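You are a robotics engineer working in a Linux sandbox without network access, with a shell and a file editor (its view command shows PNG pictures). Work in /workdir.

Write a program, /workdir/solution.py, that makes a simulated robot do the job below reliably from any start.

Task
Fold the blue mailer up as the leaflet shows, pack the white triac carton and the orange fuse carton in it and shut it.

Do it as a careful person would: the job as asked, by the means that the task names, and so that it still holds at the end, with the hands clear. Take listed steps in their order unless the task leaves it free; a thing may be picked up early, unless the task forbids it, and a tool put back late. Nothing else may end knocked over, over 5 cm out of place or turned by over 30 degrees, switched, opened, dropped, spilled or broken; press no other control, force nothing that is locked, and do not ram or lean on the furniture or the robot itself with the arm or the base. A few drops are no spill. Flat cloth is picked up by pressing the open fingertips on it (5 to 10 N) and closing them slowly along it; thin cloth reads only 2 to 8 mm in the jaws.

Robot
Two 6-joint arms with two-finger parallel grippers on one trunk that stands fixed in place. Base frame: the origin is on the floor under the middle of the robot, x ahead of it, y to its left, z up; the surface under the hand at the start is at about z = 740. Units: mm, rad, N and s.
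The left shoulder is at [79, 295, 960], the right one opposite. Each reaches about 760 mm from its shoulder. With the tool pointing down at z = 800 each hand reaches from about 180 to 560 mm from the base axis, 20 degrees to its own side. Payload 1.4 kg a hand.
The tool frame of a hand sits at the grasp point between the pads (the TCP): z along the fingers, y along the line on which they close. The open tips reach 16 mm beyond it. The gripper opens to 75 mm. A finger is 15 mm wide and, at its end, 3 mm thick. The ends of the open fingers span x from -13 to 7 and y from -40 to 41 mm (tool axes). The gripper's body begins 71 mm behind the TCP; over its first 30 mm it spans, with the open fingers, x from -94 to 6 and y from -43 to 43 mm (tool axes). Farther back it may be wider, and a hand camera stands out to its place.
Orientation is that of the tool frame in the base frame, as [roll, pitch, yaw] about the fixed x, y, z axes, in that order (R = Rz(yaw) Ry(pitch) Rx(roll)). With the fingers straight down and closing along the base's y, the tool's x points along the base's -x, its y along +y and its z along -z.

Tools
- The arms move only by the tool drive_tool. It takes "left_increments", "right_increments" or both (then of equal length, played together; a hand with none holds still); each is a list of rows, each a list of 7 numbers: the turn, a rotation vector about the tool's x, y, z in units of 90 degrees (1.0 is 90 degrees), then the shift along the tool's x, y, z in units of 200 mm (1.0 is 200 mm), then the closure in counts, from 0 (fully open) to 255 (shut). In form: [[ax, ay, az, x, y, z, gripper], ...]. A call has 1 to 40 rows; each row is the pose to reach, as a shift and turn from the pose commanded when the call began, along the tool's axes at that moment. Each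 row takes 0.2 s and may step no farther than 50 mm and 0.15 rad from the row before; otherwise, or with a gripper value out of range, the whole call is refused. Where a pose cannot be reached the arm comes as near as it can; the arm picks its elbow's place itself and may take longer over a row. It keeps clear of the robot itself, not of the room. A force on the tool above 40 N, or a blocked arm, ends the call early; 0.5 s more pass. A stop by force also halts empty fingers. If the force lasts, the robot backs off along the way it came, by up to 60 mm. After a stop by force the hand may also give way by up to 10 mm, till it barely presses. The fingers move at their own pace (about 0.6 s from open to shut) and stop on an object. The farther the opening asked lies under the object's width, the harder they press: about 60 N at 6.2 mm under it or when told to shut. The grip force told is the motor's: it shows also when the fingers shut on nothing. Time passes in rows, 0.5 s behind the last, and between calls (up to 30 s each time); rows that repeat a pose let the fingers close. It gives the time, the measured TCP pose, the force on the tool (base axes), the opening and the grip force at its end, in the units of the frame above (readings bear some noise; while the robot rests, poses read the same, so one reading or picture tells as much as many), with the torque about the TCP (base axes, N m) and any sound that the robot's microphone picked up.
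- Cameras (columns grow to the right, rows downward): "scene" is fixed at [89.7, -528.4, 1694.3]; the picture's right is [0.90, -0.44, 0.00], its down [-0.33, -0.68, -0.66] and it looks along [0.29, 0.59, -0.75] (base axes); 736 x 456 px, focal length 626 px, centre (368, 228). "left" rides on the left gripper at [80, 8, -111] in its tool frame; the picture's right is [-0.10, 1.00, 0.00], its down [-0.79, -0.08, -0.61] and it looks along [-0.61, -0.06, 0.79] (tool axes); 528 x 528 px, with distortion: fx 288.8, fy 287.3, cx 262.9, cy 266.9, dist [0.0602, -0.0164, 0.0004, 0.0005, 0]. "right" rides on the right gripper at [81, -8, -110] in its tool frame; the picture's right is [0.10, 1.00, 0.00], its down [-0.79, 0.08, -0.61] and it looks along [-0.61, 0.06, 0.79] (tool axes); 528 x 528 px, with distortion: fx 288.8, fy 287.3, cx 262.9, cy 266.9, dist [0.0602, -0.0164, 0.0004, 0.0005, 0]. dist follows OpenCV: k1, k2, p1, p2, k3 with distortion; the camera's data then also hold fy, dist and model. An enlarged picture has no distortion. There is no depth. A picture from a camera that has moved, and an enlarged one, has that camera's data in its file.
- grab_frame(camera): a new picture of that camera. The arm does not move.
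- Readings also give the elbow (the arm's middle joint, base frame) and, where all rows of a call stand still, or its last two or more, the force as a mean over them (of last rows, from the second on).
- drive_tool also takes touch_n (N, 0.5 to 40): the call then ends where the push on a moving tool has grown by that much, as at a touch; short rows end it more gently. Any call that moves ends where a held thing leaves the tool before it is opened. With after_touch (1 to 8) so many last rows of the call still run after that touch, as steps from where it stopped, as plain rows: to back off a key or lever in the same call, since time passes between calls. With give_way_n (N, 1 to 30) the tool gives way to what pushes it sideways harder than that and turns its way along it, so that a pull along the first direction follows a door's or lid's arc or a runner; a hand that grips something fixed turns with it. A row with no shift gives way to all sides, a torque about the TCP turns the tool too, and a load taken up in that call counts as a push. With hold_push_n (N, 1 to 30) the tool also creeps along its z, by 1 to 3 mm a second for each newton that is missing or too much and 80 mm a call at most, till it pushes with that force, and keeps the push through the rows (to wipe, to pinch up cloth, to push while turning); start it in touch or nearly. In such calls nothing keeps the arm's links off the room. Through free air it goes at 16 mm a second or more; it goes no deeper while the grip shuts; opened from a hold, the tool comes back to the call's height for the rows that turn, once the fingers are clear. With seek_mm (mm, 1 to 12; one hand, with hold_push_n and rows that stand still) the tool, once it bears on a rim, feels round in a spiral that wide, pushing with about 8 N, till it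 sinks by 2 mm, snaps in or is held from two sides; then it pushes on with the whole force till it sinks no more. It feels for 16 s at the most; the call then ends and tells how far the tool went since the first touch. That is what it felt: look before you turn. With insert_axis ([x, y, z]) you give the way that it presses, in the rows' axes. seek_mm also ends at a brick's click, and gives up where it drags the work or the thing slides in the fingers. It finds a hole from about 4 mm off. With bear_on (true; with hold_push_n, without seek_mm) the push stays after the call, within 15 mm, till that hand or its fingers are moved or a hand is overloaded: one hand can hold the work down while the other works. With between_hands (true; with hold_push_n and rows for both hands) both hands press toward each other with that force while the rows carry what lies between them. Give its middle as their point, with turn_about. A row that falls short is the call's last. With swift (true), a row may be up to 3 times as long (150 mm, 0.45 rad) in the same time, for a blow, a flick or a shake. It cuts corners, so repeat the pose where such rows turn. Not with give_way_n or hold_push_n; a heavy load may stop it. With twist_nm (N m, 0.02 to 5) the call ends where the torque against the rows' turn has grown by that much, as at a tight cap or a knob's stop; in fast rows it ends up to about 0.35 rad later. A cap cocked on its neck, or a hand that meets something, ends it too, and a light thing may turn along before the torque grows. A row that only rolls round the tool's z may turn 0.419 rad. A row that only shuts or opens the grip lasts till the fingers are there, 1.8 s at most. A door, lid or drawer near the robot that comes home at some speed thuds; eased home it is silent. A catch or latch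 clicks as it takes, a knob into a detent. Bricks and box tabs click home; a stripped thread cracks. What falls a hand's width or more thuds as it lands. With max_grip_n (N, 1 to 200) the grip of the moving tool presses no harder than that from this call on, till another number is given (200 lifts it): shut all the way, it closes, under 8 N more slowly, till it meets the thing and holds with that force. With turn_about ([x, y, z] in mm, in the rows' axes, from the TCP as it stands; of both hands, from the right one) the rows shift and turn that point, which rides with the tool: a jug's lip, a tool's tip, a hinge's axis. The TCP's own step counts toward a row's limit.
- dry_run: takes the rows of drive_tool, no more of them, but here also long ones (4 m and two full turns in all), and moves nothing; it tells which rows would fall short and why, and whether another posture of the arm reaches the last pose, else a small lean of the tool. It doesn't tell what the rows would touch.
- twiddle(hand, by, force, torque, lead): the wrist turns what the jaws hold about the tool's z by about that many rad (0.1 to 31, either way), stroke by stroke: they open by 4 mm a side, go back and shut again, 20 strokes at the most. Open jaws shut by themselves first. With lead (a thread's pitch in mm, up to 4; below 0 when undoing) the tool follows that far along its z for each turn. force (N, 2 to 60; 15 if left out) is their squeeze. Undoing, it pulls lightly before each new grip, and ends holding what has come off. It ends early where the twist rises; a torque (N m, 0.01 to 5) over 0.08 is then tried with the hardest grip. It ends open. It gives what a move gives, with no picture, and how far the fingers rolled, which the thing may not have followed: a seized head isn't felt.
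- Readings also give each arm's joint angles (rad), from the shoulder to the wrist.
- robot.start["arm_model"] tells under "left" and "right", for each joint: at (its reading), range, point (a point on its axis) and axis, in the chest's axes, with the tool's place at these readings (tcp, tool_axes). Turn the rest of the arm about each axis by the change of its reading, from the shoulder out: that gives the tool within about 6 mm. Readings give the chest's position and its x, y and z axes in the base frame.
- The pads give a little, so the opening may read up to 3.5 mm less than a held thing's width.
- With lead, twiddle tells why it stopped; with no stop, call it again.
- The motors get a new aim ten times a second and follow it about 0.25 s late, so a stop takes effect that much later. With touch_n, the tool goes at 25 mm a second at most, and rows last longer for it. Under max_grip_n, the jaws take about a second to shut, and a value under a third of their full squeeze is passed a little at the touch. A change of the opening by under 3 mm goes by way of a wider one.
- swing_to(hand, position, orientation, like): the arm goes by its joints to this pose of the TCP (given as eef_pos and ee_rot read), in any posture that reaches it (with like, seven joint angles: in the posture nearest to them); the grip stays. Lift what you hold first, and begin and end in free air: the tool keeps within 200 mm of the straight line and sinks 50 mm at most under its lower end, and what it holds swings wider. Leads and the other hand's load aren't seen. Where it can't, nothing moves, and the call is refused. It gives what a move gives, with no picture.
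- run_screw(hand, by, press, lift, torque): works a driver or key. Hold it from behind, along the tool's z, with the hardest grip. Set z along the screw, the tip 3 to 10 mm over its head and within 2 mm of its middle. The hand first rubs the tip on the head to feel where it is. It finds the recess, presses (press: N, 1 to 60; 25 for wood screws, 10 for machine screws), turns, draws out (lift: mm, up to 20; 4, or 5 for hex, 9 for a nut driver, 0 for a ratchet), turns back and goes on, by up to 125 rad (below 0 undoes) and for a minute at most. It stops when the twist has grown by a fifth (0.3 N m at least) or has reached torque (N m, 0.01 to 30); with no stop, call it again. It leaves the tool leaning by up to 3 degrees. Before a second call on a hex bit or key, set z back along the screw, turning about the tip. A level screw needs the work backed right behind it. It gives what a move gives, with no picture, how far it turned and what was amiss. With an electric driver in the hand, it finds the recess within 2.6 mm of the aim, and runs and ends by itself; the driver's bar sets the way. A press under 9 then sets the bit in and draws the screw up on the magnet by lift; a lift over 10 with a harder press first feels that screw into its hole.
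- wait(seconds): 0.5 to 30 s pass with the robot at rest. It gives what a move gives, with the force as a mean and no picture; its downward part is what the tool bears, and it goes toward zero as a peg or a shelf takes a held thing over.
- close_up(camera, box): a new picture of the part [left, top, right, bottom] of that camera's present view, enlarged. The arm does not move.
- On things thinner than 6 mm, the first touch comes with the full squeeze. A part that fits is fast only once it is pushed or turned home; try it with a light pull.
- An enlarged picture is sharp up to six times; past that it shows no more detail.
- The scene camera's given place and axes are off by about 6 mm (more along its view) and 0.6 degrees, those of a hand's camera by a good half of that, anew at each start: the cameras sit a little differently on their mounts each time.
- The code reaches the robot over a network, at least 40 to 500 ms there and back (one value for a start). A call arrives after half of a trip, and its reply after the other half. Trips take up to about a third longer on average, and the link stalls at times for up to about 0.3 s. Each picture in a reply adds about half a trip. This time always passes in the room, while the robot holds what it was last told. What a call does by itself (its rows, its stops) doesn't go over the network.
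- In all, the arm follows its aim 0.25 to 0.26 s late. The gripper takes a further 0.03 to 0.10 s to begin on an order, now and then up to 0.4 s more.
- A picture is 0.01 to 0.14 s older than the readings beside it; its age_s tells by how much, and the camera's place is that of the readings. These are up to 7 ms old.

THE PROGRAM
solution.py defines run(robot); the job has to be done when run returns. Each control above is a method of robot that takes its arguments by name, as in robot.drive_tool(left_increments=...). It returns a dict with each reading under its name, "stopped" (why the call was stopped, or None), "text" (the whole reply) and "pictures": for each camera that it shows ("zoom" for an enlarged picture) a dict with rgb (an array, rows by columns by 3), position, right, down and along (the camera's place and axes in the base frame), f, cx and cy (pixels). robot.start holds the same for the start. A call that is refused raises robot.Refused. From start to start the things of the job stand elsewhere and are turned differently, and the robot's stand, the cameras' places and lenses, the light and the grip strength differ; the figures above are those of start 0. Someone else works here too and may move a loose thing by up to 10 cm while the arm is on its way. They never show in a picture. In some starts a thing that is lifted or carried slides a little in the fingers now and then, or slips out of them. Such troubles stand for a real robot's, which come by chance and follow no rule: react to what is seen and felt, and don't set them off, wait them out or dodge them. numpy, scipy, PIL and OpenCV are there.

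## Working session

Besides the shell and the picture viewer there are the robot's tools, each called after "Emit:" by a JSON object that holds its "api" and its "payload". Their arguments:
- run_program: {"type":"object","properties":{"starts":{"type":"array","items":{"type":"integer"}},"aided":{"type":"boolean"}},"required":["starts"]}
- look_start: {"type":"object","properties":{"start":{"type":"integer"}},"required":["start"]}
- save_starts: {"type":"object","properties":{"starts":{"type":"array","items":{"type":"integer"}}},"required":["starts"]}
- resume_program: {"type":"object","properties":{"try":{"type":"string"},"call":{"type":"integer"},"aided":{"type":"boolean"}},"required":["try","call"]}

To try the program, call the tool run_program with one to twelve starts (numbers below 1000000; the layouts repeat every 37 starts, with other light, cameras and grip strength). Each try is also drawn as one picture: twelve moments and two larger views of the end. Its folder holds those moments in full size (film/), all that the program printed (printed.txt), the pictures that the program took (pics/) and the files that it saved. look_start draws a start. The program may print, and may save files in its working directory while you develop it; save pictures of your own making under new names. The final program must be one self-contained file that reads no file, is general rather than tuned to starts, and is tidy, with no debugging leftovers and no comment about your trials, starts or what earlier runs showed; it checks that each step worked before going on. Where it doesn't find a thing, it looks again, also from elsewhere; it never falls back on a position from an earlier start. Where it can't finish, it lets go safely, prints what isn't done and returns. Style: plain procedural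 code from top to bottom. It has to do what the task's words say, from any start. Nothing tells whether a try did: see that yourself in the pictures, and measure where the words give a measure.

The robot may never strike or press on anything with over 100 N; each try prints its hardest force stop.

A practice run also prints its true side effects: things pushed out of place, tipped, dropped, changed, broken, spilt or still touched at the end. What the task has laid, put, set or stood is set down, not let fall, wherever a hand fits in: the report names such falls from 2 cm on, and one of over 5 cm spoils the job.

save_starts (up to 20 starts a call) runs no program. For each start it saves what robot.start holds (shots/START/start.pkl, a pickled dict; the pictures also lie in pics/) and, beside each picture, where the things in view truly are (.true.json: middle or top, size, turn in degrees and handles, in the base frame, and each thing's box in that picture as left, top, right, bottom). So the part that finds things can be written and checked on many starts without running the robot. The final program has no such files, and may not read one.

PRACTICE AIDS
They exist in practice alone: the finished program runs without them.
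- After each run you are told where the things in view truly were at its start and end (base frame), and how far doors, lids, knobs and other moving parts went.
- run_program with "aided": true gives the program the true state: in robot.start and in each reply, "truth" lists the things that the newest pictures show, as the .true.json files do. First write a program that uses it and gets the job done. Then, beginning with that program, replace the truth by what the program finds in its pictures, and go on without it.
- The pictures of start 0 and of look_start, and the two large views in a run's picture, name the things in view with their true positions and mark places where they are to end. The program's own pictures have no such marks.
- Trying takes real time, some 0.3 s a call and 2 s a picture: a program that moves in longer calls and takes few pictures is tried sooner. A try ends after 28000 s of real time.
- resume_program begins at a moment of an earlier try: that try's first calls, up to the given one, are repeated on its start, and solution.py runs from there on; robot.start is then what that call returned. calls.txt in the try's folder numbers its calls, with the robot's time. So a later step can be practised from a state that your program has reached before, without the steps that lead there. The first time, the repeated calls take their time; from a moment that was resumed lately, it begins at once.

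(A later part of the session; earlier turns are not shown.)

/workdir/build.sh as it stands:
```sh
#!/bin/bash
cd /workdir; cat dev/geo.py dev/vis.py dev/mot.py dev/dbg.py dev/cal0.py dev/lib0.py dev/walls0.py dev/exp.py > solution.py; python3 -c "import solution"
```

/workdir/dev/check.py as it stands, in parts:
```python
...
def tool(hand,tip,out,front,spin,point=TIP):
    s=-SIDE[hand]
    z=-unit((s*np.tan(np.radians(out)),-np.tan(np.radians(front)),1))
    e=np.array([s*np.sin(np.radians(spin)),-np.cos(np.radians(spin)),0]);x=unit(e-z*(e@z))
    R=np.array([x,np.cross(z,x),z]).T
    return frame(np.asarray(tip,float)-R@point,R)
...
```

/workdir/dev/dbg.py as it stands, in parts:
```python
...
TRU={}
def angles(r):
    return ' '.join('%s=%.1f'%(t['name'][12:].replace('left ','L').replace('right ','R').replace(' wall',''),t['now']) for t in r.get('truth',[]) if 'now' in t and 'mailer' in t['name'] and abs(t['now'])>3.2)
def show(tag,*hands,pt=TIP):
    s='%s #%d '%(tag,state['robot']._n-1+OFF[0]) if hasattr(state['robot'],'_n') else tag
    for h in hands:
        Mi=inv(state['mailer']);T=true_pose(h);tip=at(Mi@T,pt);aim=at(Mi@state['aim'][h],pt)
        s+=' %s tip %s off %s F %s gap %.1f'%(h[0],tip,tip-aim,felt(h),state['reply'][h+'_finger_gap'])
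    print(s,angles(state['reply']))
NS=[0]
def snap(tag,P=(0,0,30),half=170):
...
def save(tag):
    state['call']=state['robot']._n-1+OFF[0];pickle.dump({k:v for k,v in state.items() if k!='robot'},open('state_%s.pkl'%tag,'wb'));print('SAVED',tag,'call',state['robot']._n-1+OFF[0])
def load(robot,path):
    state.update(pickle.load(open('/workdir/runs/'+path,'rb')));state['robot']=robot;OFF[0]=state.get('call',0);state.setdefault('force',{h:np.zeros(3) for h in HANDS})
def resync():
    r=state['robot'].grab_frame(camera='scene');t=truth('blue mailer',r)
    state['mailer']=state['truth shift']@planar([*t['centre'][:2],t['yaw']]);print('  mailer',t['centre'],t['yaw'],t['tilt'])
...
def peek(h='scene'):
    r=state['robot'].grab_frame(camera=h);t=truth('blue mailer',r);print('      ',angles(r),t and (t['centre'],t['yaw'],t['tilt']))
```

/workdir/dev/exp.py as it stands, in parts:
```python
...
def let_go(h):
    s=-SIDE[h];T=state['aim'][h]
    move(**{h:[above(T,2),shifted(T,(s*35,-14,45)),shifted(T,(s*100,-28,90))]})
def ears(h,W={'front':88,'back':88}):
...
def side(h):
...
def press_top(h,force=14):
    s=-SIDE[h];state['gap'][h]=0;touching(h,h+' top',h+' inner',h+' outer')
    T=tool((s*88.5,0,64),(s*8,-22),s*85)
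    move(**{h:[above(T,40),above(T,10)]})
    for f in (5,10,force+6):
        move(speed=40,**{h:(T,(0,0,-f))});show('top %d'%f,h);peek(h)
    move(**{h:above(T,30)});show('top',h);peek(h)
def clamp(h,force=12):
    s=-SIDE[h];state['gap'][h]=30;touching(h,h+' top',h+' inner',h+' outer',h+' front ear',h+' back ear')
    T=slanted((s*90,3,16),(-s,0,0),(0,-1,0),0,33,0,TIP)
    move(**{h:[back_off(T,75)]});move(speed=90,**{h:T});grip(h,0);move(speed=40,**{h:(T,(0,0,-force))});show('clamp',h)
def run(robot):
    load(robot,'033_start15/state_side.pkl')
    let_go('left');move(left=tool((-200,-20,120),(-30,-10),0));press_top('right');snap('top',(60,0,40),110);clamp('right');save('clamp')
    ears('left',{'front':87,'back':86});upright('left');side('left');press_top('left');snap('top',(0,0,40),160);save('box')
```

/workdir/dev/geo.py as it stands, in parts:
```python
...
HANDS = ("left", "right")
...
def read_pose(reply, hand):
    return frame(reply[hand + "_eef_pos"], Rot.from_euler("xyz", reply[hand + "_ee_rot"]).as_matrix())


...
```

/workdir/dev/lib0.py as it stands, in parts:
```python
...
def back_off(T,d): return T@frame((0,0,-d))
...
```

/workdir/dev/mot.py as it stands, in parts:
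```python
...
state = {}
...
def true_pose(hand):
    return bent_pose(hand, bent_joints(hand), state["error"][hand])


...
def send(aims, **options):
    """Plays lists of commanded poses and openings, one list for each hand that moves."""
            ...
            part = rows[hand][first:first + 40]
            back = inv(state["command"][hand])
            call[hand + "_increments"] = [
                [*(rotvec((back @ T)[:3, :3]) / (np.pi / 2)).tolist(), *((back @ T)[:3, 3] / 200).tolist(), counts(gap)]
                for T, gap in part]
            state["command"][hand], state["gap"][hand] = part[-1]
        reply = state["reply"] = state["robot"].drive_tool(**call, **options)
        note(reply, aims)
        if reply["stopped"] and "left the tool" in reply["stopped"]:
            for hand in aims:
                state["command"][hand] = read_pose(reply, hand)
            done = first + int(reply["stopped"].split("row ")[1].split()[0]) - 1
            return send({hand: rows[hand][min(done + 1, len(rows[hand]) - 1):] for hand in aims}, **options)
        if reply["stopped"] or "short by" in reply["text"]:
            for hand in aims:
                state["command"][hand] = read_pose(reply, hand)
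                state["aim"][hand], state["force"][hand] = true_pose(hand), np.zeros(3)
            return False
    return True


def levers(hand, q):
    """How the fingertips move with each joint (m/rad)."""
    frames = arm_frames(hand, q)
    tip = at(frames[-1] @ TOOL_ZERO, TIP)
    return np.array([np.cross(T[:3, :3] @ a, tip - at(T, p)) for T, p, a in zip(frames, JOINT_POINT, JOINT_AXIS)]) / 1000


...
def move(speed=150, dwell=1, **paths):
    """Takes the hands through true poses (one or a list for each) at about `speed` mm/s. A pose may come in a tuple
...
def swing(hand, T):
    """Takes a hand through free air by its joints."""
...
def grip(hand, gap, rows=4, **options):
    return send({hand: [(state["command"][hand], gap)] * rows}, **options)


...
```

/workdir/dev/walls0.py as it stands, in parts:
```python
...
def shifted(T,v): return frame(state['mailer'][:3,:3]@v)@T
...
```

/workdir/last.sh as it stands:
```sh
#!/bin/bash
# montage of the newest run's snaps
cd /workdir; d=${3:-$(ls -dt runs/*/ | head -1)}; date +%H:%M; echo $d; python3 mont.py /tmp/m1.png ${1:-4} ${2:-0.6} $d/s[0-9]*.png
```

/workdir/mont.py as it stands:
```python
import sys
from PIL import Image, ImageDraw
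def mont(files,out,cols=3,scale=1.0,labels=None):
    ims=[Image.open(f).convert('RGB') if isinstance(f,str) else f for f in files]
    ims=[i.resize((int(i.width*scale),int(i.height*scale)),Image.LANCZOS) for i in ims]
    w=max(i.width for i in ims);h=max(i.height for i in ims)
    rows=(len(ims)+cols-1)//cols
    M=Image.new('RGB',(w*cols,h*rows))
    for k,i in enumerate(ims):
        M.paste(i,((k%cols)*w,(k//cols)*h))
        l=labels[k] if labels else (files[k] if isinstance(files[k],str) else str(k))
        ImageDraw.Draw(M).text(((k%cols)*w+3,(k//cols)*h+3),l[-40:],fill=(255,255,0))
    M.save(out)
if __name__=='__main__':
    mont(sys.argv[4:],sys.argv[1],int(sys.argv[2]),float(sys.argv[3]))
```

View /workdir/start0/pics/000_scene.png

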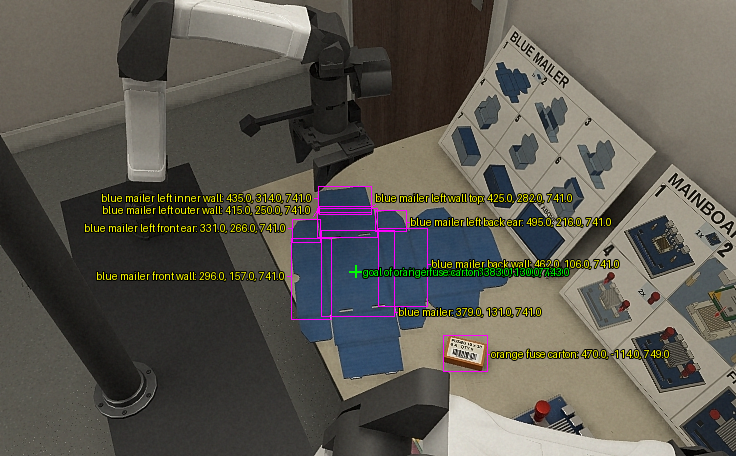

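Emit:
{"api": "resume_program", "payload": {"try": "033_start15", "call": 145, "aided": true}}

```text
start 15: the program ran to its end; ended at 393 s after 81 calls; force stops 0; side effects: order box right side is still touched; order box right inner is still touched; picture: runs/034_start15/film.png
truly, at the start (base frame, mm): blue mailer middle [395.0, 89.0, 741.0], turned -86.0 degrees; white triac carton middle [431.0, -225.0, 749.0], turned -122.0 degrees; blue mailer inside top [399.0, 89.0, 743.0], turned -86.0 degrees; orange fuse carton middle [676.0, -140.0, 749.0], turned 146.0 degrees; blue mailer front wall middle [309.0, 82.0, 741.0], turned to -0.0 degrees (shut 90.0, open 0.0); scrap tray middle [385.0, -505.0, 751.0], turned -90.0 degrees; blue mailer left front ear middle [302.0, 197.0, 741.0], turned to -0.0 degrees (shut 90.0, open 0.0); blue mailer right front ear middle [318.0, -32.0, 741.0], turned to -0.0 degrees (shut 90.0, open 0.0); blue mailer left outer wall middle [387.0, 212.0, 741.0], turned to -0.0 degrees (shut 90.0, open 0.0); blue mailer right outer wall middle [404.0, -35.0, 741.0], turned to -0.0 degrees (shut 90.0, open 0.0); blue mailer left wall top middle [384.0, 246.0, 741.0], turned to 0.0 degrees (shut 90.0, open 0.0); blue mailer back wall middle [482.0, 95.0, 741.0], turned to -0.0 degrees (shut 90.0, open 0.0); cartridge fuse middle [419.0, -680.0, 751.0], turned -90.0 degrees; blue mailer right wall top middle [407.0, -69.0, 741.0], turned to 0.0 degrees (shut 90.0, open 0.0); blue mailer left back ear middle [473.0, 209.0, 741.0], turned to 0.0 degrees (shut 90.0, open 0.0); fuse rest middle [440.0, -680.0, 745.0], turned -90.0 degrees
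truly, at the end (base frame, mm): blue mailer middle [404.0, 81.0, 741.0], turned -85.0 degrees; blue mailer inside top [408.0, 81.0, 743.0], turned -85.0 degrees; orange fuse carton middle [676.0, -140.0, 749.0], turned 146.0 degrees; blue mailer right outer wall middle [412.0, -12.0, 772.0], turned to 90.0 degrees (shut 90.0, open 0.0); blue mailer right inner wall middle [411.0, -6.0, 773.0], turned to 96.9 degrees (shut 90.0, open 0.0); blue mailer right front ear middle [377.0, -12.0, 773.0], turned to 89.6 degrees (shut 90.0, open 0.0); blue mailer right wall top middle [412.0, -9.0, 803.0], turned to 83.6 degrees (shut 90.0, open 0.0); blue mailer left lid wing middle [455.0, 190.0, 858.0], turned to -2.7 degrees (shut 90.0, open 0.0); blue mailer left inner wall middle [392.0, 219.0, 789.0], turned to 10.8 degrees (shut 90.0, open 0.0); blue mailer left front ear middle [329.0, 189.0, 770.0], turned to -13.8 degrees (shut 90.0, open 0.0); blue mailer left outer wall middle [394.0, 204.0, 748.0], turned to 12.7 degrees (shut 90.0, open 0.0); blue mailer left back ear middle [457.0, 200.0, 771.0], turned to -13.9 degrees (shut 90.0, open 0.0); blue mailer left wall top middle [391.0, 232.0, 758.0], turned to 90.8 degrees (shut 90.0, open 0.0); blue mailer front wall middle [345.0, 76.0, 772.0], turned to 84.6 degrees (shut 90.0, open 0.0); blue mailer back wall middle [461.0, 86.0, 772.0], turned to 89.5 degrees (shut 90.0, open 0.0); blue mailer right lid wing middle [472.0, -18.0, 858.0], turned to -0.4 degrees (shut 90.0, open 0.0)
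truly, parts that move: blue mailer front wall turns from 90 (shut) to 0 (open) degrees: -0 at the start, -0.1 to 146.6 on the way, 84.6 at the end; blue mailer left front ear turns from 90 (shut) to 0 (open) degrees: -0 at the start, -27.9 to -0 on the way, -13.8 at the end; blue mailer right front ear turns from 90 (shut) to 0 (open) degrees: -0 at the start, -21.7 to 157.1 on the way, 89.6 at the end; blue mailer left outer wall turns from 90 (shut) to 0 (open) degrees: -0 at the start, -0.3 to 29.9 on the way, 12.7 at the end; blue mailer right outer wall turns from 90 (shut) to 0 (open) degrees: -0 at the start, -0 to 90.4 on the way, 90 at the end; blue mailer left wall top turns from 90 (shut) to 0 (open) degrees: 0 at the start, 0 to 156.8 on the way, 90.8 at the end; blue mailer back wall turns from 90 (shut) to 0 (open) degrees: -0 at the start, -0 to 92.4 on the way, 89.5 at the end; blue mailer right wall top turns from 90 (shut) to 0 (open) degrees: 0 at the start, 0 to 99.3 on the way, 83.6 at the end

off #214  l tip [-172.2  -38.3  104.4] off [-2.2  2.5 -2.5] F [ 0.2 -2.8  4.7] gap 30.0 Router=90.0 Rinner=96.9 Rfront ear=89.6 Rwall top=83.6 Rback ear=89.6 Linner=10.8 front=87.0 Lfront ear=-13.8 back=89.5 Lwall top=90.9 Louter=12.7
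  mailer [404.0, 81.0, 741.0] -85.0 0
  snap done Router=90.0 Rinner=96.9 Rfront ear=89.6 Rwall top=83.6 Rback ear=89.6 Linner=10.8 front=87.0 Lfront ear=-13.8 back=89.5 Lwall top=90.9 Louter=12.7 ([404.0, 81.0, 741.0], -85.0, 0)
top 5 #218  l tip [-99.7 -17.   46.8] off [-11.2 -17.  -17.2] F [ 0.8 -1.5  3.5] gap 0.0 Router=90.0 Rinner=96.9 Rfront ear=89.6 Rwall top=83.6 Rback ear=89.6 Linner=10.8 Lfront ear=-13.8 Louter=12.7 Lwall top=90.9 Lback ear=-13.9 front=87.0 back=89.5
       Router=90.0 Rinner=96.9 Rfront ear=89.6 Rwall top=83.6 Rback ear=89.6 Linner=10.8 Lfront ear=-13.8 Louter=12.7 Lwall top=90.9 Lback ear=-13.9 front=87.0 back=89.5 ([404.0, 81.0, 741.0], -85.0, 0)
top 10 #220  l tip [-103.4  -30.8   33.5] off [-14.9 -30.8 -30.5] F [ 0.5 -2.3  5. ] gap 0.0 Router=90.0 Rinner=96.9 Rfront ear=89.6 Rwall top=83.6 Rback ear=89.6 Lfront ear=-13.8 Linner=10.8 Louter=12.7 Lwall top=90.9 Lback ear=-13.9 front=87.0 back=89.5
       Router=90.0 Rinner=96.9 Rfront ear=89.6 Rwall top=83.6 Rback ear=89.6 Lfront ear=-13.8 Linner=10.8 Louter=12.7 Lwall top=90.9 Lback ear=-13.9 front=87.0 back=89.5 ([404.0, 81.0, 741.0], -85.0, 0)
top 20 #222  l tip [-108.6  -41.9   24.9] off [-20.1 -41.9 -39.1] F [ 0.3 -3.6  0.2] gap 0.0 Router=90.0 Rinner=96.9 Lfront ear=-13.8 Rfront ear=89.6 Rwall top=83.6 Rback ear=89.6 Linner=10.8 Louter=12.7 Lwall top=90.9 front=85.2 back=89.5 Lback ear=-13.9
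       Router=90.0 Rinner=96.9 Lfront ear=-13.8 Rfront ear=89.5 Rwall top=83.6 Rback ear=89.6 Linner=10.8 Louter=12.7 Lwall top=90.9 front=85.0 back=89.5 Lback ear=-13.9 ([404.0, 81.0, 741.0], -85.0, 0)
top #224  l tip [-89.7  -1.6  89.9] off [-1.2 -1.6 -4.1] F [-0.2 -1.   3.7] gap 0.0 Router=90.0 Rinner=96.9 Rfront ear=89.6 Rwall top=83.6 Rback ear=89.6 Linner=10.8 Lfront ear=-13.8 Louter=12.7 Lback ear=-13.9 Lwall top=90.8 front=84.6 back=89.5
       Router=90.0 Rinner=96.9 Rfront ear=89.6 Rwall top=83.6 Rback ear=89.6 Linner=10.8 Lfront ear=-13.8 Louter=12.7 Lback ear=-13.9 Lwall top=90.8 front=84.6 back=89.5 ([404.0, 81.0, 741.0], -85.0, 0)
  snap top Router=90.0 Rinner=96.9 Rfront ear=89.6 Rwall top=83.6 Linner=10.8 Lfront ear=-13.8 Louter=12.7 Lback ear=-13.9 Lwall top=90.8 front=84.6 back=89.5 ([404.0, 81.0, 741.0], -85.0, 0)
SAVED box call 226
```

```bash
cd /workdir; cut -c1-260 runs/034_start15/printed.txt | head -60; ./last.sh 3 0.6
```

```text
   NOTE None ['heard: click, click']
top 5 #149  r tip [89.1 -5.9 63.5] off [ 0.6 -5.9 -0.5] F [-0.2  1.6 -6.3] gap 0.0 Rwall top=81.2 Rinner=98.1 Router=89.6 Rfront ear=89.5 Rback ear=89.5 front=87.0 back=86.3
       Rwall top=81.2 Rinner=98.1 Router=89.6 Rfront ear=89.5 Rback ear=89.5 front=87.0 back=86.3 ([407.0, 85.0, 741.0], -87.0, 0)
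top 10 #151  r tip [88.3 -7.1 62.1] off [-0.2 -7.1 -1.9] F [  0.1   1.4 -11.3] gap 0.0 Rwall top=81.2 Rinner=98.1 Router=89.8 Rfront ear=89.5 Rback ear=89.5 front=87.0 back=86.3
       Rwall top=81.2 Rinner=98.1 Router=89.8 Rfront ear=89.5 Rback ear=89.5 front=87.0 back=86.3 ([407.0, 85.0, 741.0], -87.0, 0)
top 20 #153  r tip [90.6 -9.3 59.1] off [ 2.1 -9.3 -4.9] F [  0.2   0.9 -20.3] gap 0.0 Rwall top=82.2 Rinner=97.1 Router=89.7 Rfront ear=89.5 Rback ear=89.5 front=87.0 back=86.3
       Rwall top=82.2 Rinner=97.0 Router=89.6 Rfront ear=89.5 Rback ear=89.5 front=87.0 back=86.3 ([407.0, 85.0, 741.0], -87.0, 0)
top #155  r tip [86.5 -1.4 91. ] off [-2.  -1.4 -3. ] F [0.3 0.1 0.3] gap 0.0 Rwall top=82.3 Rinner=97.0 Router=89.6 Rfront ear=89.5 Rback ear=89.5 front=87.0 back=86.3
       Rwall top=82.3 Rinner=97.0 Router=89.6 Rfront ear=89.5 Rback ear=89.5 front=87.0 back=86.3 ([405.0, 82.0, 742.0], -87.0, 0)
  snap top Rwall top=82.3 Rinner=97.0 Router=89.6 Rfront ear=89.5 Rback ear=89.5 front=87.0 back=86.3 ([405.0, 82.0, 742.0], -87.0, 0)
clamp #161  r tip [90.4  1.5 13.2] off [ 0.4 -1.5 -2.8] F [  0.3  -0.1 -10.9] gap 8.4 Router=90.0 Rinner=97.7 Rfront ear=89.5 Rwall top=82.8 Rback ear=89.5 front=87.0 back=86.3 Lback ear=-13.4
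SAVED clamp call 161
pre #162  l tip [-79.4 163.5 141. ] off [ 36.7  56.3 121. ] F [ -6.6  -5.1 -19.2] gap 0.0 Router=90.0 Rinner=97.7 Rfront ear=89.5 Rwall top=82.8 Rback ear=89.5 front=87.0 back=86.3 Lback ear=-13.4
e140 #163  l tip [-36.4 101.5 141.5] off [ 21.5  67.6 116.4] F [  0.6  -0.2 -19.9] gap 0.0 Router=90.4 Rinner=97.0 Rfront ear=89.9 Rwall top=83.5 Rback ear=89.9 lid=8.2 Llid wing=41.3 front=87.0 back=87.7 Lback ear=-13.4
       Router=90.4 Rinner=97.0 Rfront ear=89.9 Rwall top=83.5 Rback ear=89.9 lid=7.9 Llid wing=41.3 front=87.0 back=87.9 Lback ear=-13.4 ([401.0, 83.0, 743.0], -84.0, 1)
off #167  l tip [-127.1   68.1  151.5] off [23.  46.2 80.5] F [ -5.6 -11.4 -24.1] gap 0.0 Router=90.0 Rinner=97.2 Rfront ear=89.6 Rwall top=83.2 Rback ear=89.6 Llid wing=21.1 front=87.0 back=90.3 Lback ear=-13.4
pre #168  l tip [-84.  -27.7  74.8] off [37.2 63.2 53.1] F [-29.8 -22.8 -15.8] gap 0.0 Router=90.0 Rinner=97.2 Rfront ear=89.6 Rwall top=83.2 Rback ear=89.6 Lfront ear=-13.3 Llid wing=20.6 front=87.0 back=90.3
e140 #169  l tip [-30.9  21.8 105.4] off [29.  52.2 80.6] F [ -5.8  -7.8 -18.6] gap 0.0 Router=90.3 Rinner=97.1 Rfront ear=89.8 Rwall top=83.4 Rback ear=89.8 Llid wing=-21.3 back=90.1 front=87.0 Lback ear=-13.4
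       Router=90.2 Rinner=97.1 Rfront ear=89.8 Rwall top=83.4 Rback ear=89.7 lid=-3.9 Llid wing=-18.5 back=90.0 front=87.0 Lback ear=-13.4 ([403.0, 82.0, 743.0], -85.0, 1)
off #173  l tip [-125.2   28.   136.5] off [24.2 49.3 66.1] F [ -9.7 -16.  -23.5] gap 0.0 Router=90.0 Rinner=97.2 Rfront ear=89.5 Rwall top=83.3 Rback ear=89.5 front=87.0 back=89.6 Lback ear=-13.4 Lfront ear=-13.3
front #175  l tip [-43.   -5.4 118.5] off [27.  53.7 69.9] F [ -1.8  -5.  -22.9] gap 0.0 Router=90.0 Rinner=97.2 Rfront ear=89.5 Rwall top=83.3 Rback ear=89.5 front=87.0 back=89.6 Lfront ear=-13.3
       Router=90.0 Rinner=97.2 Rfront ear=89.5 Rwall top=83.3 Rback ear=89.5 front=87.0 back=89.6 Lfront ear=-13.3 ([403.0, 82.0, 742.0], -85.0, 0)
back #179  l tip [-104.2   71.1  218.5] off [13.8 20.6 93.5] F [  2.8  -5.4 -15.7] gap 0.0 Router=90.0 Rinner=97.2 Rfront ear=89.6 Rwall top=83.3 Rback ear=89.6 front=87.0 back=89.6 Lback ear=-13.4
       Router=90.0 Rinner=97.2 Rfront ear=89.6 Rwall top=83.3 Rback ear=89.6 front=87.0 back=89.6 Lback ear=-13.4 ([403.0, 82.0, 742.0], -85.0, 0)
   NOTE None ['left hand out of reach, approached as far as the arm can: row 5 (row 5: joint 4 at its end (1 is at the shoulder); short by 8.0 mm and 0.0 rad)']
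off #181  l tip [-160.6  127.4  223.2] off [0. 0. 0.] F [-0.7 -0.1  0.8] gap 0.0 Router=90.0 Rinner=97.2 Rfront ear=89.6 Rwall top=83.3 Rback ear=89.6 front=87.0 back=89.6 Lfront ear=-13.3
  mailer [403.0, 82.0, 742.0] -85.0 0
       Router=90.0 Rinner=97.2 Rfront ear=89.6 Rwall top=83.3 Rback ear=89.6 front=87.0 back=89.6 Lfront ear=-13.3 ([403.0, 82.0, 742.0], -85.0, 0)
edge #185  l tip [-228.3   -1.1    1.3] off [-9.1 -1.1  1.3] F [ 5.4  0.1 -3.9] gap 60.5 Router=90.0 Rinner=97.2 Rfront ear=89.6 Rwall top=83.3 Rback ear=89.6 Lfront ear=-13.3 front=87.0 back=89.6
up #186  l tip [-219.2   -2.     7.4] off [-0.  -2.  -3.6] F [3.4 0.4 0.1] gap 60.5 Router=90.0 Rinner=97.2 Rfront ear=89.6 Rwall top=83.3 Rback ear=89.6 Lfront ear=-13.3 front=87.0 Lback ear=-13.4 back=89.6
tilt #187  l tip [-217.    -2.3   10.7] off [ 1.2 -2.3 -2.3] F [ 3.5  0.8 -0.4] gap 60.5 Router=90.0 Rinner=97.2 Rfront ear=89.6 Rwall top=83.3 Rback ear=89.6 Louter=3.5 Lfront ear=-13.3 front=87.0 back=89.6
on #188  l tip [-213.7   -0.7   11.8] off [-7.5 -0.7 -4.2] F [ 4.3  1.9 -2.7] gap 60.5 Router=90.0 Rinner=97.2 Rfront ear=89.6 Rwall top=83.3 Rback ear=89.6 Louter=5.2 Lfront ear=-13.3 front=87.0 back=89.6
       Router=90.0 Rinner=97.2 Rfront ear=89.6 Rwall top=83.3 Rback ear=89.6 Louter=5.2 Lfront ear=-13.3 front=87.0 back=89.6 ([403.0, 82.0, 742.0], -85.0, 0)
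o90 #190  l tip [-81.7  -0.5 108.9] off [-4.3 -0.5 -4.4] F [ 1.4 -0.7  1.9] gap 30.2 Router=89.9 Rinner=96.9 Rfront ear=89.5 Rwall top=83.6 Rback ear=89.5 front=87.0 back=89.5 Lfront ear=-15.1 Louter=15.9
  snap o90 Router=90.0 Rinner=96.9 Rfront ear=89.5 Rwall top=83.6 Rback ear=89.5 front=87.0 back=89.5 Lfront ear=-15.1 Louter=15.9 Lback ear=-15.7 ([404.0, 81.0, 742.0], -86.0, 0)
around #193  l tip [-215.2    0.1   60.3] off [-2.9  0.1 -3.1] F [ 1.3  1.3 -1.1] gap 30.2 Router=90.0 Rinner=96.9 Rfront ear=89.6 Rwall top=83.6 Rback ear=89.6 Lwall top=26.8 front=87.0 back=89.5 Louter=15.9 Lfront ear=-15.1 Lback ear=-15.6
       Router=90.0 Rinner=96.9 Rfront ear=89.6 Rwall top=83.6 Rback ear=89.6 Lwall top=26.8 front=87.0 back=89.5 Louter=15.9 Lfront ear=-15.1 Lback ear=-15.6 ([404.0, 81.0, 742.0], -85.0, 0)
again #195  l tip [-127.1   -0.1   97. ] off [-3.4 -0.1 -3.4] F [ 3.1  1.8 -3.5] gap 66.4 Router=90.2 Rinner=96.9 Rfront ear=89.7 Rwall top=83.6 Rback ear=89.7 Linner=9.9 Lwall top=54.9 Louter=20.4 Lfront ear=-17.3 front=87.0 back=89.5
       Router=90.2 Rinner=96.9 Rfront ear=89.7 Rwall top=83.6 Rback ear=89.7 Linner=9.9 Lwall top=54.6 Louter=20.8 Lfront ear=-17.9 front=87.0 back=89.5 ([404.0, 81.0, 742.0], -85.0, 0)
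t24 #197  l tip [-90.8  -5.9  89.1] off [ 3.8 -5.9 -6.8] F [ 1.9 -0.4 -1.1] gap 66.4 Router=89.9 Rinner=96.9 Rfront ear=89.5 Rwall top=83.6 Rback ear=89.5 Linner=12.9 Lwall top=77.4 Louter=29.9 Lfront ear=-19.5 front=87.0 Lback ear=-20.8 back=89.5
       Router=89.9 Rinner=96.9 Rfront ear=89.5 Rwall top=83.6 Rback ear=89.5 Linner=12.9 Lwall top=77.4 Louter=29.9 Lfront ear=-19.5 front=87.0 Lback ear=-20.8 back=89.5 ([404.0, 81.0, 741.0], -85.0, 0)
t80 #199  l tip [-86.   -6.8  61.5] off [-11.5  -6.8  -9.2] F [ 1.5 -0.7  1.4] gap 66.4 Router=90.0 Rinner=96.9 Rfront ear=89.5 Rwall top=83.6 Rback ear=89.5 Linner=11.7 Louter=24.1 Lfront ear=-18.5 Lwall top=96.8 Lback ear=-19.6 front=87.0 back=89.5
  snap t80 Router=90.0 Rinner=96.9 Rfront ear=89.5 Rwall top=83.6 Rback ear=89.6 Linner=11.7 Louter=24.1 Lfront ear=-18.5 Lwall top=96.8 Lback ear=-19.6 front=87.0 back=89.5 ([404.0, 81.0, 741.0], -85.0, 0)
sq43 #201  l tip [-93.3  -9.9  40.5] off [-19.4  -9.9 -13.1] F [ 1.3 -1.9  2.9] gap 62.7 Router=90.0 Rinner=96.9 Rfront ear=89.6 Rwall top=83.6 Rback ear=89.6 Linner=10.9 Lfront ear=-13.8 Louter=12.2 Lwall top=116.9 Lback ear=-13.9 front=87.0 back=89.5
       Router=90.0 Rinner=96.9 Rfront ear=89.6 Rwall top=83.6 Rback ear=89.6 Linner=10.9 Lfront ear=-13.8 Louter=12.1 Lwall top=116.9 Lback ear=-13.9 front=87.0 back=89.5 ([404.0, 81.0, 741.0], -85.0, 0)
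sq46 #203  l tip [-89.3 -10.2  28.9] off [-16.3 -10.2 -11.1] F [ 1.7 -1.   2. ] gap 53.8 Router=90.0 Rinner=96.9 Rfront ear=89.6 Rwall top=83.6 Rback ear=89.6 Linner=11.4 Louter=13.0 Lfront ear=-13.8 Lwall top=141.7 Lback ear=-13.9 front=87.0 back=89.5
       Router=90.0 Rinner=96.9 Rfront ear=89.6 Rwall top=83.6 Rback ear=89.6 Linner=11.4 Louter=13.0 Lfront ear=-13.8 Lwall top=141.7 Lback ear=-13.9 front=87.0 back=89.5 ([404.0, 81.0, 741.0], -85.0, 0)
sq58 #205  l tip [-89.9  -8.1  17.6] off [-11.9  -8.1  -7.4] F [1.4 0.1 1. ] gap 39.8 Router=90.0 Rinner=96.9 Rfront ear=89.6 Rwall top=83.6 Rback ear=89.6 Linner=12.4 Louter=7.8 Lfront ear=-13.8 Lwall top=156.8 Lback ear=-13.9 front=87.0 back=89.5
       Router=90.0 Rinner=96.9 Rfront ear=89.6 Rwall top=83.6 Rback ear=89.6 Linner=12.4 Louter=7.8 Lfront ear=-13.8 Lwall top=156.8 Lback ear=-13.9 front=87.0 back=89.5 ([404.0, 81.0, 741.0], -85.0, 0)
sq70 #207  l tip [-92.6  -7.3  11. ] off [-8.6 -7.3 -5. ] F [ 1.   0.9 -0.3] gap 27.7 Router=90.0 Rinner=96.9 Rfront ear=89.6 Rwall top=83.6 Rback ear=89.6 Linner=21.9 Lfront ear=-13.8 Lwall top=155.0 Lback ear=-13.9 front=87.0 back=89.5
       Router=90.0 Rinner=96.9 Rfront ear=89.6 Rwall top=83.6 Rback ear=89.6 Linner=21.9 Lfront ear=-13.8 Lwall top=155.0 Lback ear=-13.9 front=87.0 back=89.5 ([404.0, 81.0, 741.0], -85.0, 0)
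sq80 #209  l tip [-95.2  -6.7   9.6] off [-7.2 -6.7 -4.4] F [ 0.8  0.9 -0.3] gap 15.7 Router=90.0 Rinner=96.9 Rfront ear=89.6 Linner=25.6 Rwall top=83.6 Rback ear=89.6 Lfront ear=-13.8 Lwall top=154.2 Lback ear=-13.9 front=87.0 back=89.5
       Router=90.0 Rinner=96.9 Rfront ear=89.6 Linner=25.6 Rwall top=83.6 Rback ear=89.6 Lfront ear=-13.8 Lwall top=154.2 Lback ear=-13.9 front=87.0 back=89.5 ([404.0, 81.0, 741.0], -85.0, 0)
sq #211  l tip [-94.9  -4.4  10.1] off [-4.9 -4.4 -3.9] F [0.6 0.4 1.1] gap 0.0 Router=90.0 Rinner=96.9 Rfront ear=89.6 Linner=25.6 Rwall top=83.6 Rback ear=89.6 Louter=4.5 Lfront ear=-13.8 Lwall top=154.1 Lback ear=-13.9 front=87.0 back=89.5
  snap squeezed Router=90.0 Rinner=96.9 Rfront ear=89.6 Linner=25.6 Rwall top=83.6 Rback ear=89.6 Louter=4.5 Lfront ear=-13.8 Lwall top=154.1 Lback ear=-13.9 front=87.0 back=89.5 ([404.0, 81.0, 741.0], -85.0, 0)
SAVED squeezed call 212
off #214  l tip [-172.2  -38.3  104.4] off [-2.2  2.5 -2.5] F [ 0.2 -2.8  4.7] gap 30.0 Router=90.0 Rinner=96.9 Rfront ear=89.6 Rwall top=83.6 Rback ear=89.6 Linner=10.8 front=87.0 Lfront ear=-13.8 back=89.5 Lwall top=90.9 Louter=12.7
  mailer [404.0, 81.0, 741.0] -85.0 0
  snap done Router=90.0 Rinner=96.9 Rfront ear=89.6 Rwall top=83.6 Rback ear=89.6 Linner=10.8 front=87.0 Lfront ear=-13.8 back=89.5 Lwall top=90.9 Louter=12.7 ([404.0, 81.0, 741.0], -85.0, 0)
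top 5 #218  l tip [-99.7 -17.   46.8] off [-11.2 -17.  -17.2] F [ 0.8 -1.5  3.5] gap 0.0 Router=90.0 Rinner=96.9 Rfront ear=89.6 Rwall top=83.6 Rback ear=89.6 Linner=10.8 Lfront ear=-13.8 Louter=12.7 Lwall top=90.9 Lback ear=-13.9 front=87.0 back=89.5
19:50
runs/034_start15/
```

View /tmp/m1.png

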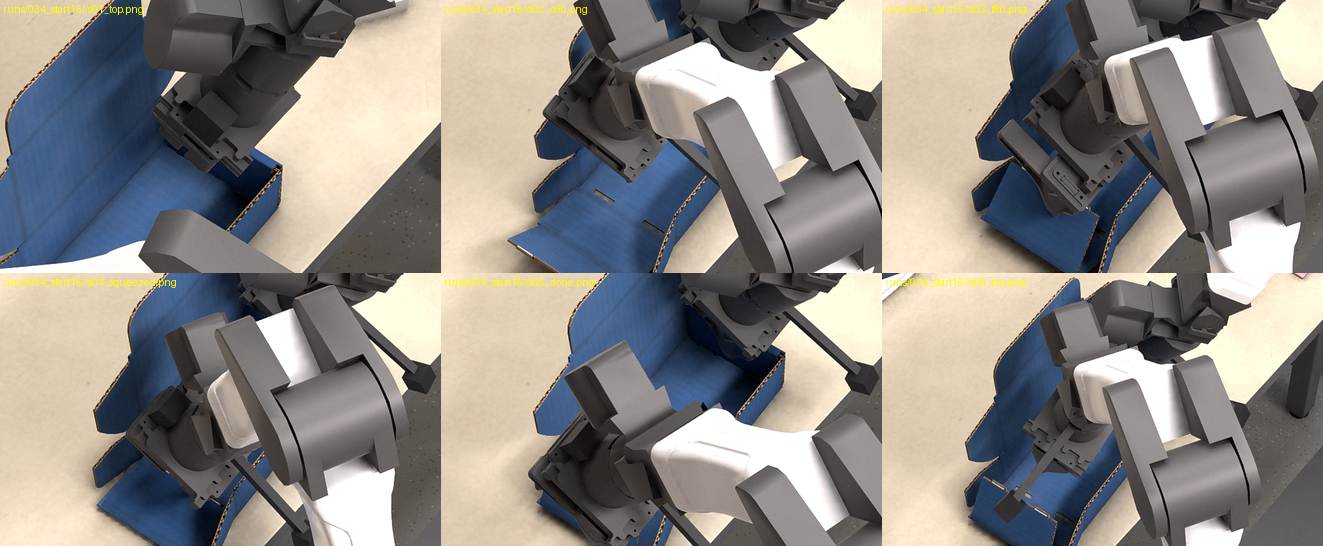

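```bash
cd /workdir; grep -n "NOTE" runs/033_start15/printed.txt | cut -c1-400; grep -n "SAVED" runs/033_start15/printed.txt; python3 - <<'E'
import pickle,numpy as np
np.set_printoptions(precision=1,suppress=True,linewidth=180)
for r in ('033','034'):
    L=pickle.load(open('/workdir/runs/%s_start15/log.pkl'%r,'rb'))
    print(r)
    for e in [e for e in L if e[0]=='left'][-3:] if r=='033' else [e for e in L if e[0]=='left'][:4]:
        print(e[0],e[1],np.degrees(e[2]-e[3]),e[4])
E
tail -12 runs/033_start15/calls.txt | cut -c1-200
```

```text
78:   NOTE stopped in row 2 (right hand): the held thing left the tool; the commanded pose is now the measured one ['stopped in row 2 (right hand): the held thing left the tool; the commanded pose is now the measured one']
23:SAVED front call 71
36:SAVED walls call 88
54:SAVED ears call 112
83:SAVED squeezed call 141
87:SAVED side call 145
033
left 160.7 [ 0.3  0.7 -0.8  0.3  0.4  0.2] [-2.9, -1.4, -0.8]
left 202.9 [-0.2  0.5 -0.4 -0.8  0.5  0.6] [-3.0, 1.5, 1.9]
left 205.1 [-0.4  7.3  2.7 11.7  5.8  1.2] [-4.8, 3.8, 29.6]
034
left 287.6 [-3.1  5.4 -5.1 19.3 13.8 -2.3] [0.6, -2.3, -2.5]
left 291.4 [-3.3  7.5 -3.6 11.6 17.   3.7] [-3.6, -2.6, -0.4]
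left 312.0 [ 1.3  8.3  3.4 13.4 11.7 -7.5] [-2.0, 1.3, 2.7]
left 315.2 [-0.5  5.4  3.3 17.5  5.6 -7.6] [0.3, 4.9, 0.0]
134 274.6 s drive_tool
135 274.8 s grab_frame
136 276.6 s drive_tool
137 276.7 s grab_frame
138 278.1 s drive_tool
139 278.2 s grab_frame
140 280.0 s drive_tool
141 280.1 s close_up
142 282.4 s drive_tool
143 284.4 s drive_tool
144 284.4 s grab_frame
145 284.5 s close_up
```

```bash
cd /workdir; python3 - <<'E'
s=open('dev/mot.py').read()
old=s[s.index('        if reply["stopped"] and "left the tool"'):s.index('def levers')]
new='''        if reply["stopped"] and "left the tool" in reply["stopped"]:
            done = first + int(reply["stopped"].split("row ")[1].split()[0])
            rest = {hand: rows[hand][min(done, len(rows[hand]) - 1):] if hand in aims
                    else [(state["command"][hand], state["gap"][hand])] for hand in HANDS}
            state["command"] = {hand: read_pose(reply, hand) for hand in HANDS}
            return send(rest, **options)
        if reply["stopped"] or "short by" in reply["text"]:
            for hand in HANDS if reply["stopped"] else aims:
                state["command"][hand] = read_pose(reply, hand)
                state["aim"][hand], state["force"][hand] = true_pose(hand), np.zeros(3)
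            return False
    return True


'''
s=s.replace(old,new);open('dev/mot.py','w').write(s)
s=open('dev/exp.py').read()
s=s[:s.index('def run(robot)')]+'''def run(robot):
    load(robot,'033_start15/state_side.pkl');state['command']['left']=read_pose(robot.start,'left');state['force']['left']=np.zeros(3)
    let_go('left');move(left=tool((-200,-20,120),(-30,-10),0));swing('left',state['aim']['left']);show('free','left');press_top('right',2);resync();clamp('right');save('clamp')
    ears('left',{'front':87,'back':86});resync();save('ears2');side('left');grip('right',30);T=back_off(state['aim']['right'],80);move(right=[T,shifted(T,(100,0,30))]);press_top('left',2);snap('top',(0,0,40),160);save('box')
'''
s=s.replace("for f in (5,10,force+6):","for f in (5,force+6):")
open('dev/exp.py','w').write(s)
s=open('dev/dbg.py').read()
s=s.replace("    print(s,angles(state['reply']))","    print(s,angles(state['reply']))").replace("""def angles(r):
    return ' '.join('%s=%.1f'%(t['name'][12:].replace('left ','L').replace('right ','R').replace(' wall',''),t['now']) for t in r.get('truth',[]) if 'now' in t and 'mailer' in t['name'] and abs(t['now'])>3.2)""","""def angles(r):
    out=[]
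    for t in sorted(r.get('truth',[]),key=lambda t:t['name']):
        if 'now' in t and 'mailer' in t['name']:
            n=t['name'][12:].replace('left ','L').replace('right ','R').replace(' wall','').replace('wall ','').replace(' ear','E').replace('lid wing','wing').replace('tuck ','')
            if abs(t['now']-TRU.get(n,0))>1.2: out.append('%s=%.0f'%(n,t['now']));TRU[n]=t['now']
    return ' '.join(out)""").replace("""print('      ',angles(r),t and (t['centre'],t['yaw'],t['tilt']))""","""a=angles(r);w=t and (t['centre'],t['yaw'],t['tilt'])
    if a or (w and w!=TRU.get('place')): print('      ',a,w if w!=TRU.get('place') else '')
    TRU['place']=w or TRU.get('place')""")
open('dev/dbg.py','w').write(s)
E
./build.sh
```

```text
(no output)
```

Emit:
{"api": "resume_program", "payload": {"try": "033_start15", "call": 145, "aided": true}}

```text
start 15: the program ran to its end; ended at 384 s after 72 calls; force stops 0; side effects: none; picture: runs/035_start15/film.png
truly, at the start (base frame, mm): blue mailer middle [395.0, 89.0, 741.0], turned -86.0 degrees; white triac carton middle [431.0, -225.0, 749.0], turned -122.0 degrees; blue mailer inside top [399.0, 89.0, 743.0], turned -86.0 degrees; orange fuse carton middle [676.0, -140.0, 749.0], turned 146.0 degrees; blue mailer front wall middle [309.0, 82.0, 741.0], turned to -0.0 degrees (shut 90.0, open 0.0); scrap tray middle [385.0, -505.0, 751.0], turned -90.0 degrees; blue mailer left front ear middle [302.0, 197.0, 741.0], turned to -0.0 degrees (shut 90.0, open 0.0); blue mailer right front ear middle [318.0, -32.0, 741.0], turned to -0.0 degrees (shut 90.0, open 0.0); blue mailer left outer wall middle [387.0, 212.0, 741.0], turned to -0.0 degrees (shut 90.0, open 0.0); blue mailer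 right outer wall middle [404.0, -35.0, 741.0], turned to -0.0 degrees (shut 90.0, open 0.0); blue mailer left wall top middle [384.0, 246.0, 741.0], turned to 0.0 degrees (shut 90.0, open 0.0); blue mailer back wall middle [482.0, 95.0, 741.0], turned to -0.0 degrees (shut 90.0, open 0.0); cartridge fuse middle [419.0, -680.0, 751.0], turned -90.0 degrees; blue mailer right wall top middle [407.0, -69.0, 741.0], turned to 0.0 degrees (shut 90.0, open 0.0); blue mailer left back ear middle [473.0, 209.0, 741.0], turned to 0.0 degrees (shut 90.0, open 0.0); fuse rest middle [440.0, -680.0, 745.0], turned -90.0 degrees
truly, at the end (base frame, mm): blue mailer middle [386.0, 70.0, 741.0], turned -89.0 degrees; white triac carton middle [431.0, -225.0, 749.0], turned -122.0 degrees; blue mailer inside top [390.0, 70.0, 743.0], turned -89.0 degrees; orange fuse carton middle [676.0, -140.0, 749.0], turned 146.0 degrees; blue mailer left wall top middle [384.0, 160.0, 804.0], turned to 69.6 degrees (shut 90.0, open 0.0); blue mailer left lid wing middle [448.0, 176.0, 858.0], turned to 0.4 degrees (shut 90.0, open 0.0); blue mailer left inner wall middle [384.0, 156.0, 775.0], turned to 108.8 degrees (shut 90.0, open 0.0); blue mailer left outer wall middle [384.0, 164.0, 772.0], turned to 89.8 degrees (shut 90.0, open 0.0); blue mailer left front ear middle [351.0, 160.0, 772.0], turned to 89.5 degrees (shut 90.0, open 0.0); blue mailer right wall top middle [387.0, -20.0, 803.0], turned to 82.6 degrees (shut 90.0, open 0.0); blue mailer right lid wing middle [451.0, -33.0, 858.0], turned to 1.1 degrees (shut 90.0, open 0.0); blue mailer lid middle [450.0, 71.0, 857.0], turned to 0.0 degrees (shut 90.0, open 0.0); blue mailer right outer wall middle [388.0, -23.0, 772.0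], turned to 89.6 degrees (shut 90.0, open 0.0); blue mailer right front ear middle [354.0, -20.0, 772.0], turned to 89.5 degrees (shut 90.0, open 0.0); blue mailer right inner wall middle [387.0, -16.0, 773.0], turned to 96.7 degrees (shut 90.0, open 0.0); blue mailer back wall middle [444.0, 71.0, 772.0], turned to 86.4 degrees (shut 90.0, open 0.0)
truly, parts that move: blue mailer front wall turns from 90 (shut) to 0 (open) degrees: -0 at the start, -0 to 87 on the way, 87 at the end; blue mailer left front ear turns from 90 (shut) to 0 (open) degrees: -0 at the start, -13.3 to 154.4 on the way, 89.5 at the end; blue mailer right front ear turns from 90 (shut) to 0 (open) degrees: -0 at the start, -0 to 89.6 on the way, 89.5 at the end; blue mailer left outer wall turns from 90 (shut) to 0 (open) degrees: -0 at the start, -0 to 90.4 on the way, 89.8 at the end; blue mailer right outer wall turns from 90 (shut) to 0 (open) degrees: -0 at the start, -0 to 90 on the way, 89.6 at the end; blue mailer left wall top turns from 90 (shut) to 0 (open) degrees: 0 at the start, 0 to 98.7 on the way, 69.6 at the end; blue mailer back wall turns from 90 (shut) to 0 (open) degrees: -0 at the start, -0 to 86.4 on the way, 86.4 at the end; blue mailer right wall top turns from 90 (shut) to 0 (open) degrees: 0 at the start, 0 to 82.7 on the way, 82.6 at the end
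-214.5   -0.1   13.9] off [ 3.7 -0.1  0.9] F [ 1.3 -1.1  2.6] gap 60.5 Linner=2 Louter=4 Ltop=2
on #178  l tip [-210.4   -0.5   14.7] off [-4.2 -0.5 -1.3] F [ 1.3 -0.7  2. ] gap 60.2 Linner=4 Louter=6 Ltop=4
        ([399.0, 83.0, 742.0], -84.0, 0)
o90 #180  l tip [-74.8   1.1 112.9] off [ 2.6  1.1 -0.4] F [ 0.8 -0.8  1.2] gap 30.0 Linner=6 Louter=87 Ltop=7 Rtop=83
  snap o90  ([400.0, 83.0, 742.0], -84.0, 1)
around #183  l tip [-211.6   -0.6   62.2] off [ 0.7 -0.6 -1.2] F [-0.6 -0.4  1. ] gap 30.0 Linner=1 Louter=42 Ltop=1
        ([400.0, 83.0, 742.0], -84.0, 0)
again #185  l tip [-120.4   -0.1  102.8] off [ 3.2 -0.1  2.4] F [ 1.3  0.8 -1.7] gap 65.8 Linner=3 Louter=90 Ltop=4
t24 #187  l tip [-89.3  -3.7  93.5] off [ 5.3 -3.7 -2.3] F [ 2.3 -0.3 -1.8] gap 65.5 LbackE=90 Linner=13 Ltop=34
t80 #189  l tip [-76.   -3.3  66.8] off [-1.5 -3.3 -3.9] F [-0.2 -1.1  0.1] gap 65.8 Linner=12 Ltop=83
  snap t80  ([400.0, 83.0, 741.0], -84.0, 0)
sq43 #191  l tip [-79.3  -4.4  47.8] off [-5.3 -4.4 -5.9] F [-0.8 -1.5 -0. ] gap 61.6 Linner=19 Ltop=99
        ([400.0, 83.0, 741.0], -84.0, 0)
sq46 #193  l tip [-69.8  -3.9  36.5] off [ 3.2 -3.9 -3.5] F [-0.7  0.2 -2. ] gap 53.8 Linner=26
sq58 #195  l tip [-74.6  -1.2  25. ] off [ 3.4 -1.2  0. ] F [-0.5  0.5 -2. ] gap 40.0 Linner=44
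sq70 #197  l tip [-80.1   0.2  16.6] off [3.9 0.2 0.6] F [-0.8 -0.  -0.5] gap 28.0 Linner=61
        ([400.0, 82.0, 741.0], -84.0, 0)
   NOTE stopped in row 2 (left hand): the held thing left the tool; the commanded pose is now the measured one ['stopped in row 2 (left hand): the held thing left the tool; the commanded pose is now the measured one']
sq80 #200  l tip [-86.   -0.1  14.9] off [ 2.  -0.1  0.9] F [-0.5  0.1 -0.9] gap 16.2 Linner=101 Ltop=72
        ([401.0, 82.0, 741.0], -84.0, 0)
sq #202  l tip [-89.1  -0.1  13.9] off [ 0.9 -0.1 -0.1] F [-0.2  0.1  0.1] gap 8.4 Linner=109 Ltop=71
  snap squeezed  ([401.0, 82.0, 741.0], -84.0, 0)
SAVED squeezed call 203
off #205  l tip [-169.   -40.3  109.4] off [1.  0.6 2.5] F [ 0.1  1.6 -3.1] gap 30.5 Ltop=70
  mailer [401.0, 82.0, 742.0] -84.0 0
  snap done  ([401.0, 82.0, 742.0], -84.0, 0)
top 5 #211  l tip [-90.5  -5.2  64. ] off [-2.  -5.2 -0. ] F [ 0.1  1.8 -6.4] gap 0.0 
        ([386.0, 70.0, 741.0], -89.0, 0)
top 8 #213  l tip [-91.1  -5.4  63.6] off [-2.6 -5.4 -0.4] F [ 0.2  1.6 -9.2] gap 0.0 
top #215  l tip [-88.5   0.   93.9] off [-0.   0.  -0.1] F [-0.1 -0.3  1. ] gap 0.0 
  snap top  ([386.0, 70.0, 741.0], -89.0, 0)
SAVED box call 217
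```

```bash
cd /workdir; cut -c1-200 runs/035_start15/printed.txt | head -28; ./last.sh 3 0.6
```

```text
free #148  l tip [-199.3  -20.9  116.8] off [ 0.7 -0.9 -3.2] F [-0.1 -0.1  0.7] gap 0.0 LbackE=-14 LfrontE=-13 RbackE=90 RfrontE=90 Rinner=101 Router=90 Rtop=78
   NOTE None ['heard: click, click']
top 5 #150  r tip [88.5 -5.8 63.3] off [ 0.  -5.8 -0.7] F [ 0.1  1.2 -5.8] gap 0.0 back=86 front=87 Rinner=98 Rtop=81
        ([399.0, 85.0, 741.0], -84.0, 0)
top 8 #152  r tip [88.2 -6.3 62.7] off [-0.3 -6.3 -1.3] F [ 0.1  1.3 -9.2] gap 0.0 
top #154  r tip [86.9 -1.4 92.7] off [-1.6 -1.4 -1.3] F [-0.3  1.1 -1.3] gap 0.0 
        ([399.0, 84.0, 741.0], -84.0, 0)
  mailer [399.0, 84.0, 741.0] -84.0 0
clamp #160  r tip [90.   0.9 12.6] off [ 0.  -2.1 -3.4] F [  0.5  -0.4 -10.4] gap 8.4 
SAVED clamp call 160
pre #161  l tip [-115.7  105.3   18.9] off [ 0.4 -1.8 -1. ] F [-0.1  0.1 -0.1] gap 0.0 
e140 #162  l tip [-59.7  37.1  25.1] off [-1.8  3.2 -0. ] F [ 2.2  2.1 -0.7] gap 0.0 LbackE=154
        ([399.0, 84.0, 742.0], -84.0, 0)
off #166  l tip [-149.8   23.6   69.4] off [ 0.2  1.6 -1.5] F [-0.8 -0.2  1.1] gap 0.0 LbackE=89
pre #167  l tip [-121.4  -92.9   21. ] off [-0.1 -2.  -0.7] F [ 0.8  0.8 -0.6] gap 0.0 
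e140 #168  l tip [-58.2 -35.1  23.6] off [ 1.7 -4.7 -1.2] F [-1.7 -1.4  2.1] gap 0.0 LfrontE=154
off #172  l tip [-148.8  -19.6   72.6] off [0.5 1.8 2.3] F [-0.5  0.1  0.5] gap 0.0 LfrontE=89
  mailer [399.0, 84.0, 742.0] -84.0 0
SAVED ears2 call 173
edge #175  l tip [-221.7    2.3    1.4] off [-2.5  2.3  1.4] F [ 4.1 -0.3 -2.7] gap 60.5 
up #176  l tip [-218.6    1.2    9.1] off [ 0.6  1.2 -1.9] F [3.4 0.  0.8] gap 60.5 Louter=3
tilt #177  l tip [-214.5   -0.1   13.9] off [ 3.7 -0.1  0.9] F [ 1.3 -1.1  2.6] gap 60.5 Linner=2 Louter=4 Ltop=2
on #178  l tip [-210.4   -0.5   14.7] off [-4.2 -0.5 -1.3] F [ 1.3 -0.7  2. ] gap 60.2 Linner=4 Louter=6 Ltop=4
        ([399.0, 83.0, 742.0], -84.0, 0)
o90 #180  l tip [-74.8   1.1 112.9] off [ 2.6  1.1 -0.4] F [ 0.8 -0.8  1.2] gap 30.0 Linner=6 Louter=87 Ltop=7 Rtop=83
  snap o90  ([400.0, 83.0, 742.0], -84.0, 1)
around #183  l tip [-211.6   -0.6   62.2] off [ 0.7 -0.6 -1.2] F [-0.6 -0.4  1. ] gap 30.0 Linner=1 Louter=42 Ltop=1
        ([400.0, 83.0, 742.0], -84.0, 0)
19:55
runs/035_start15/
```

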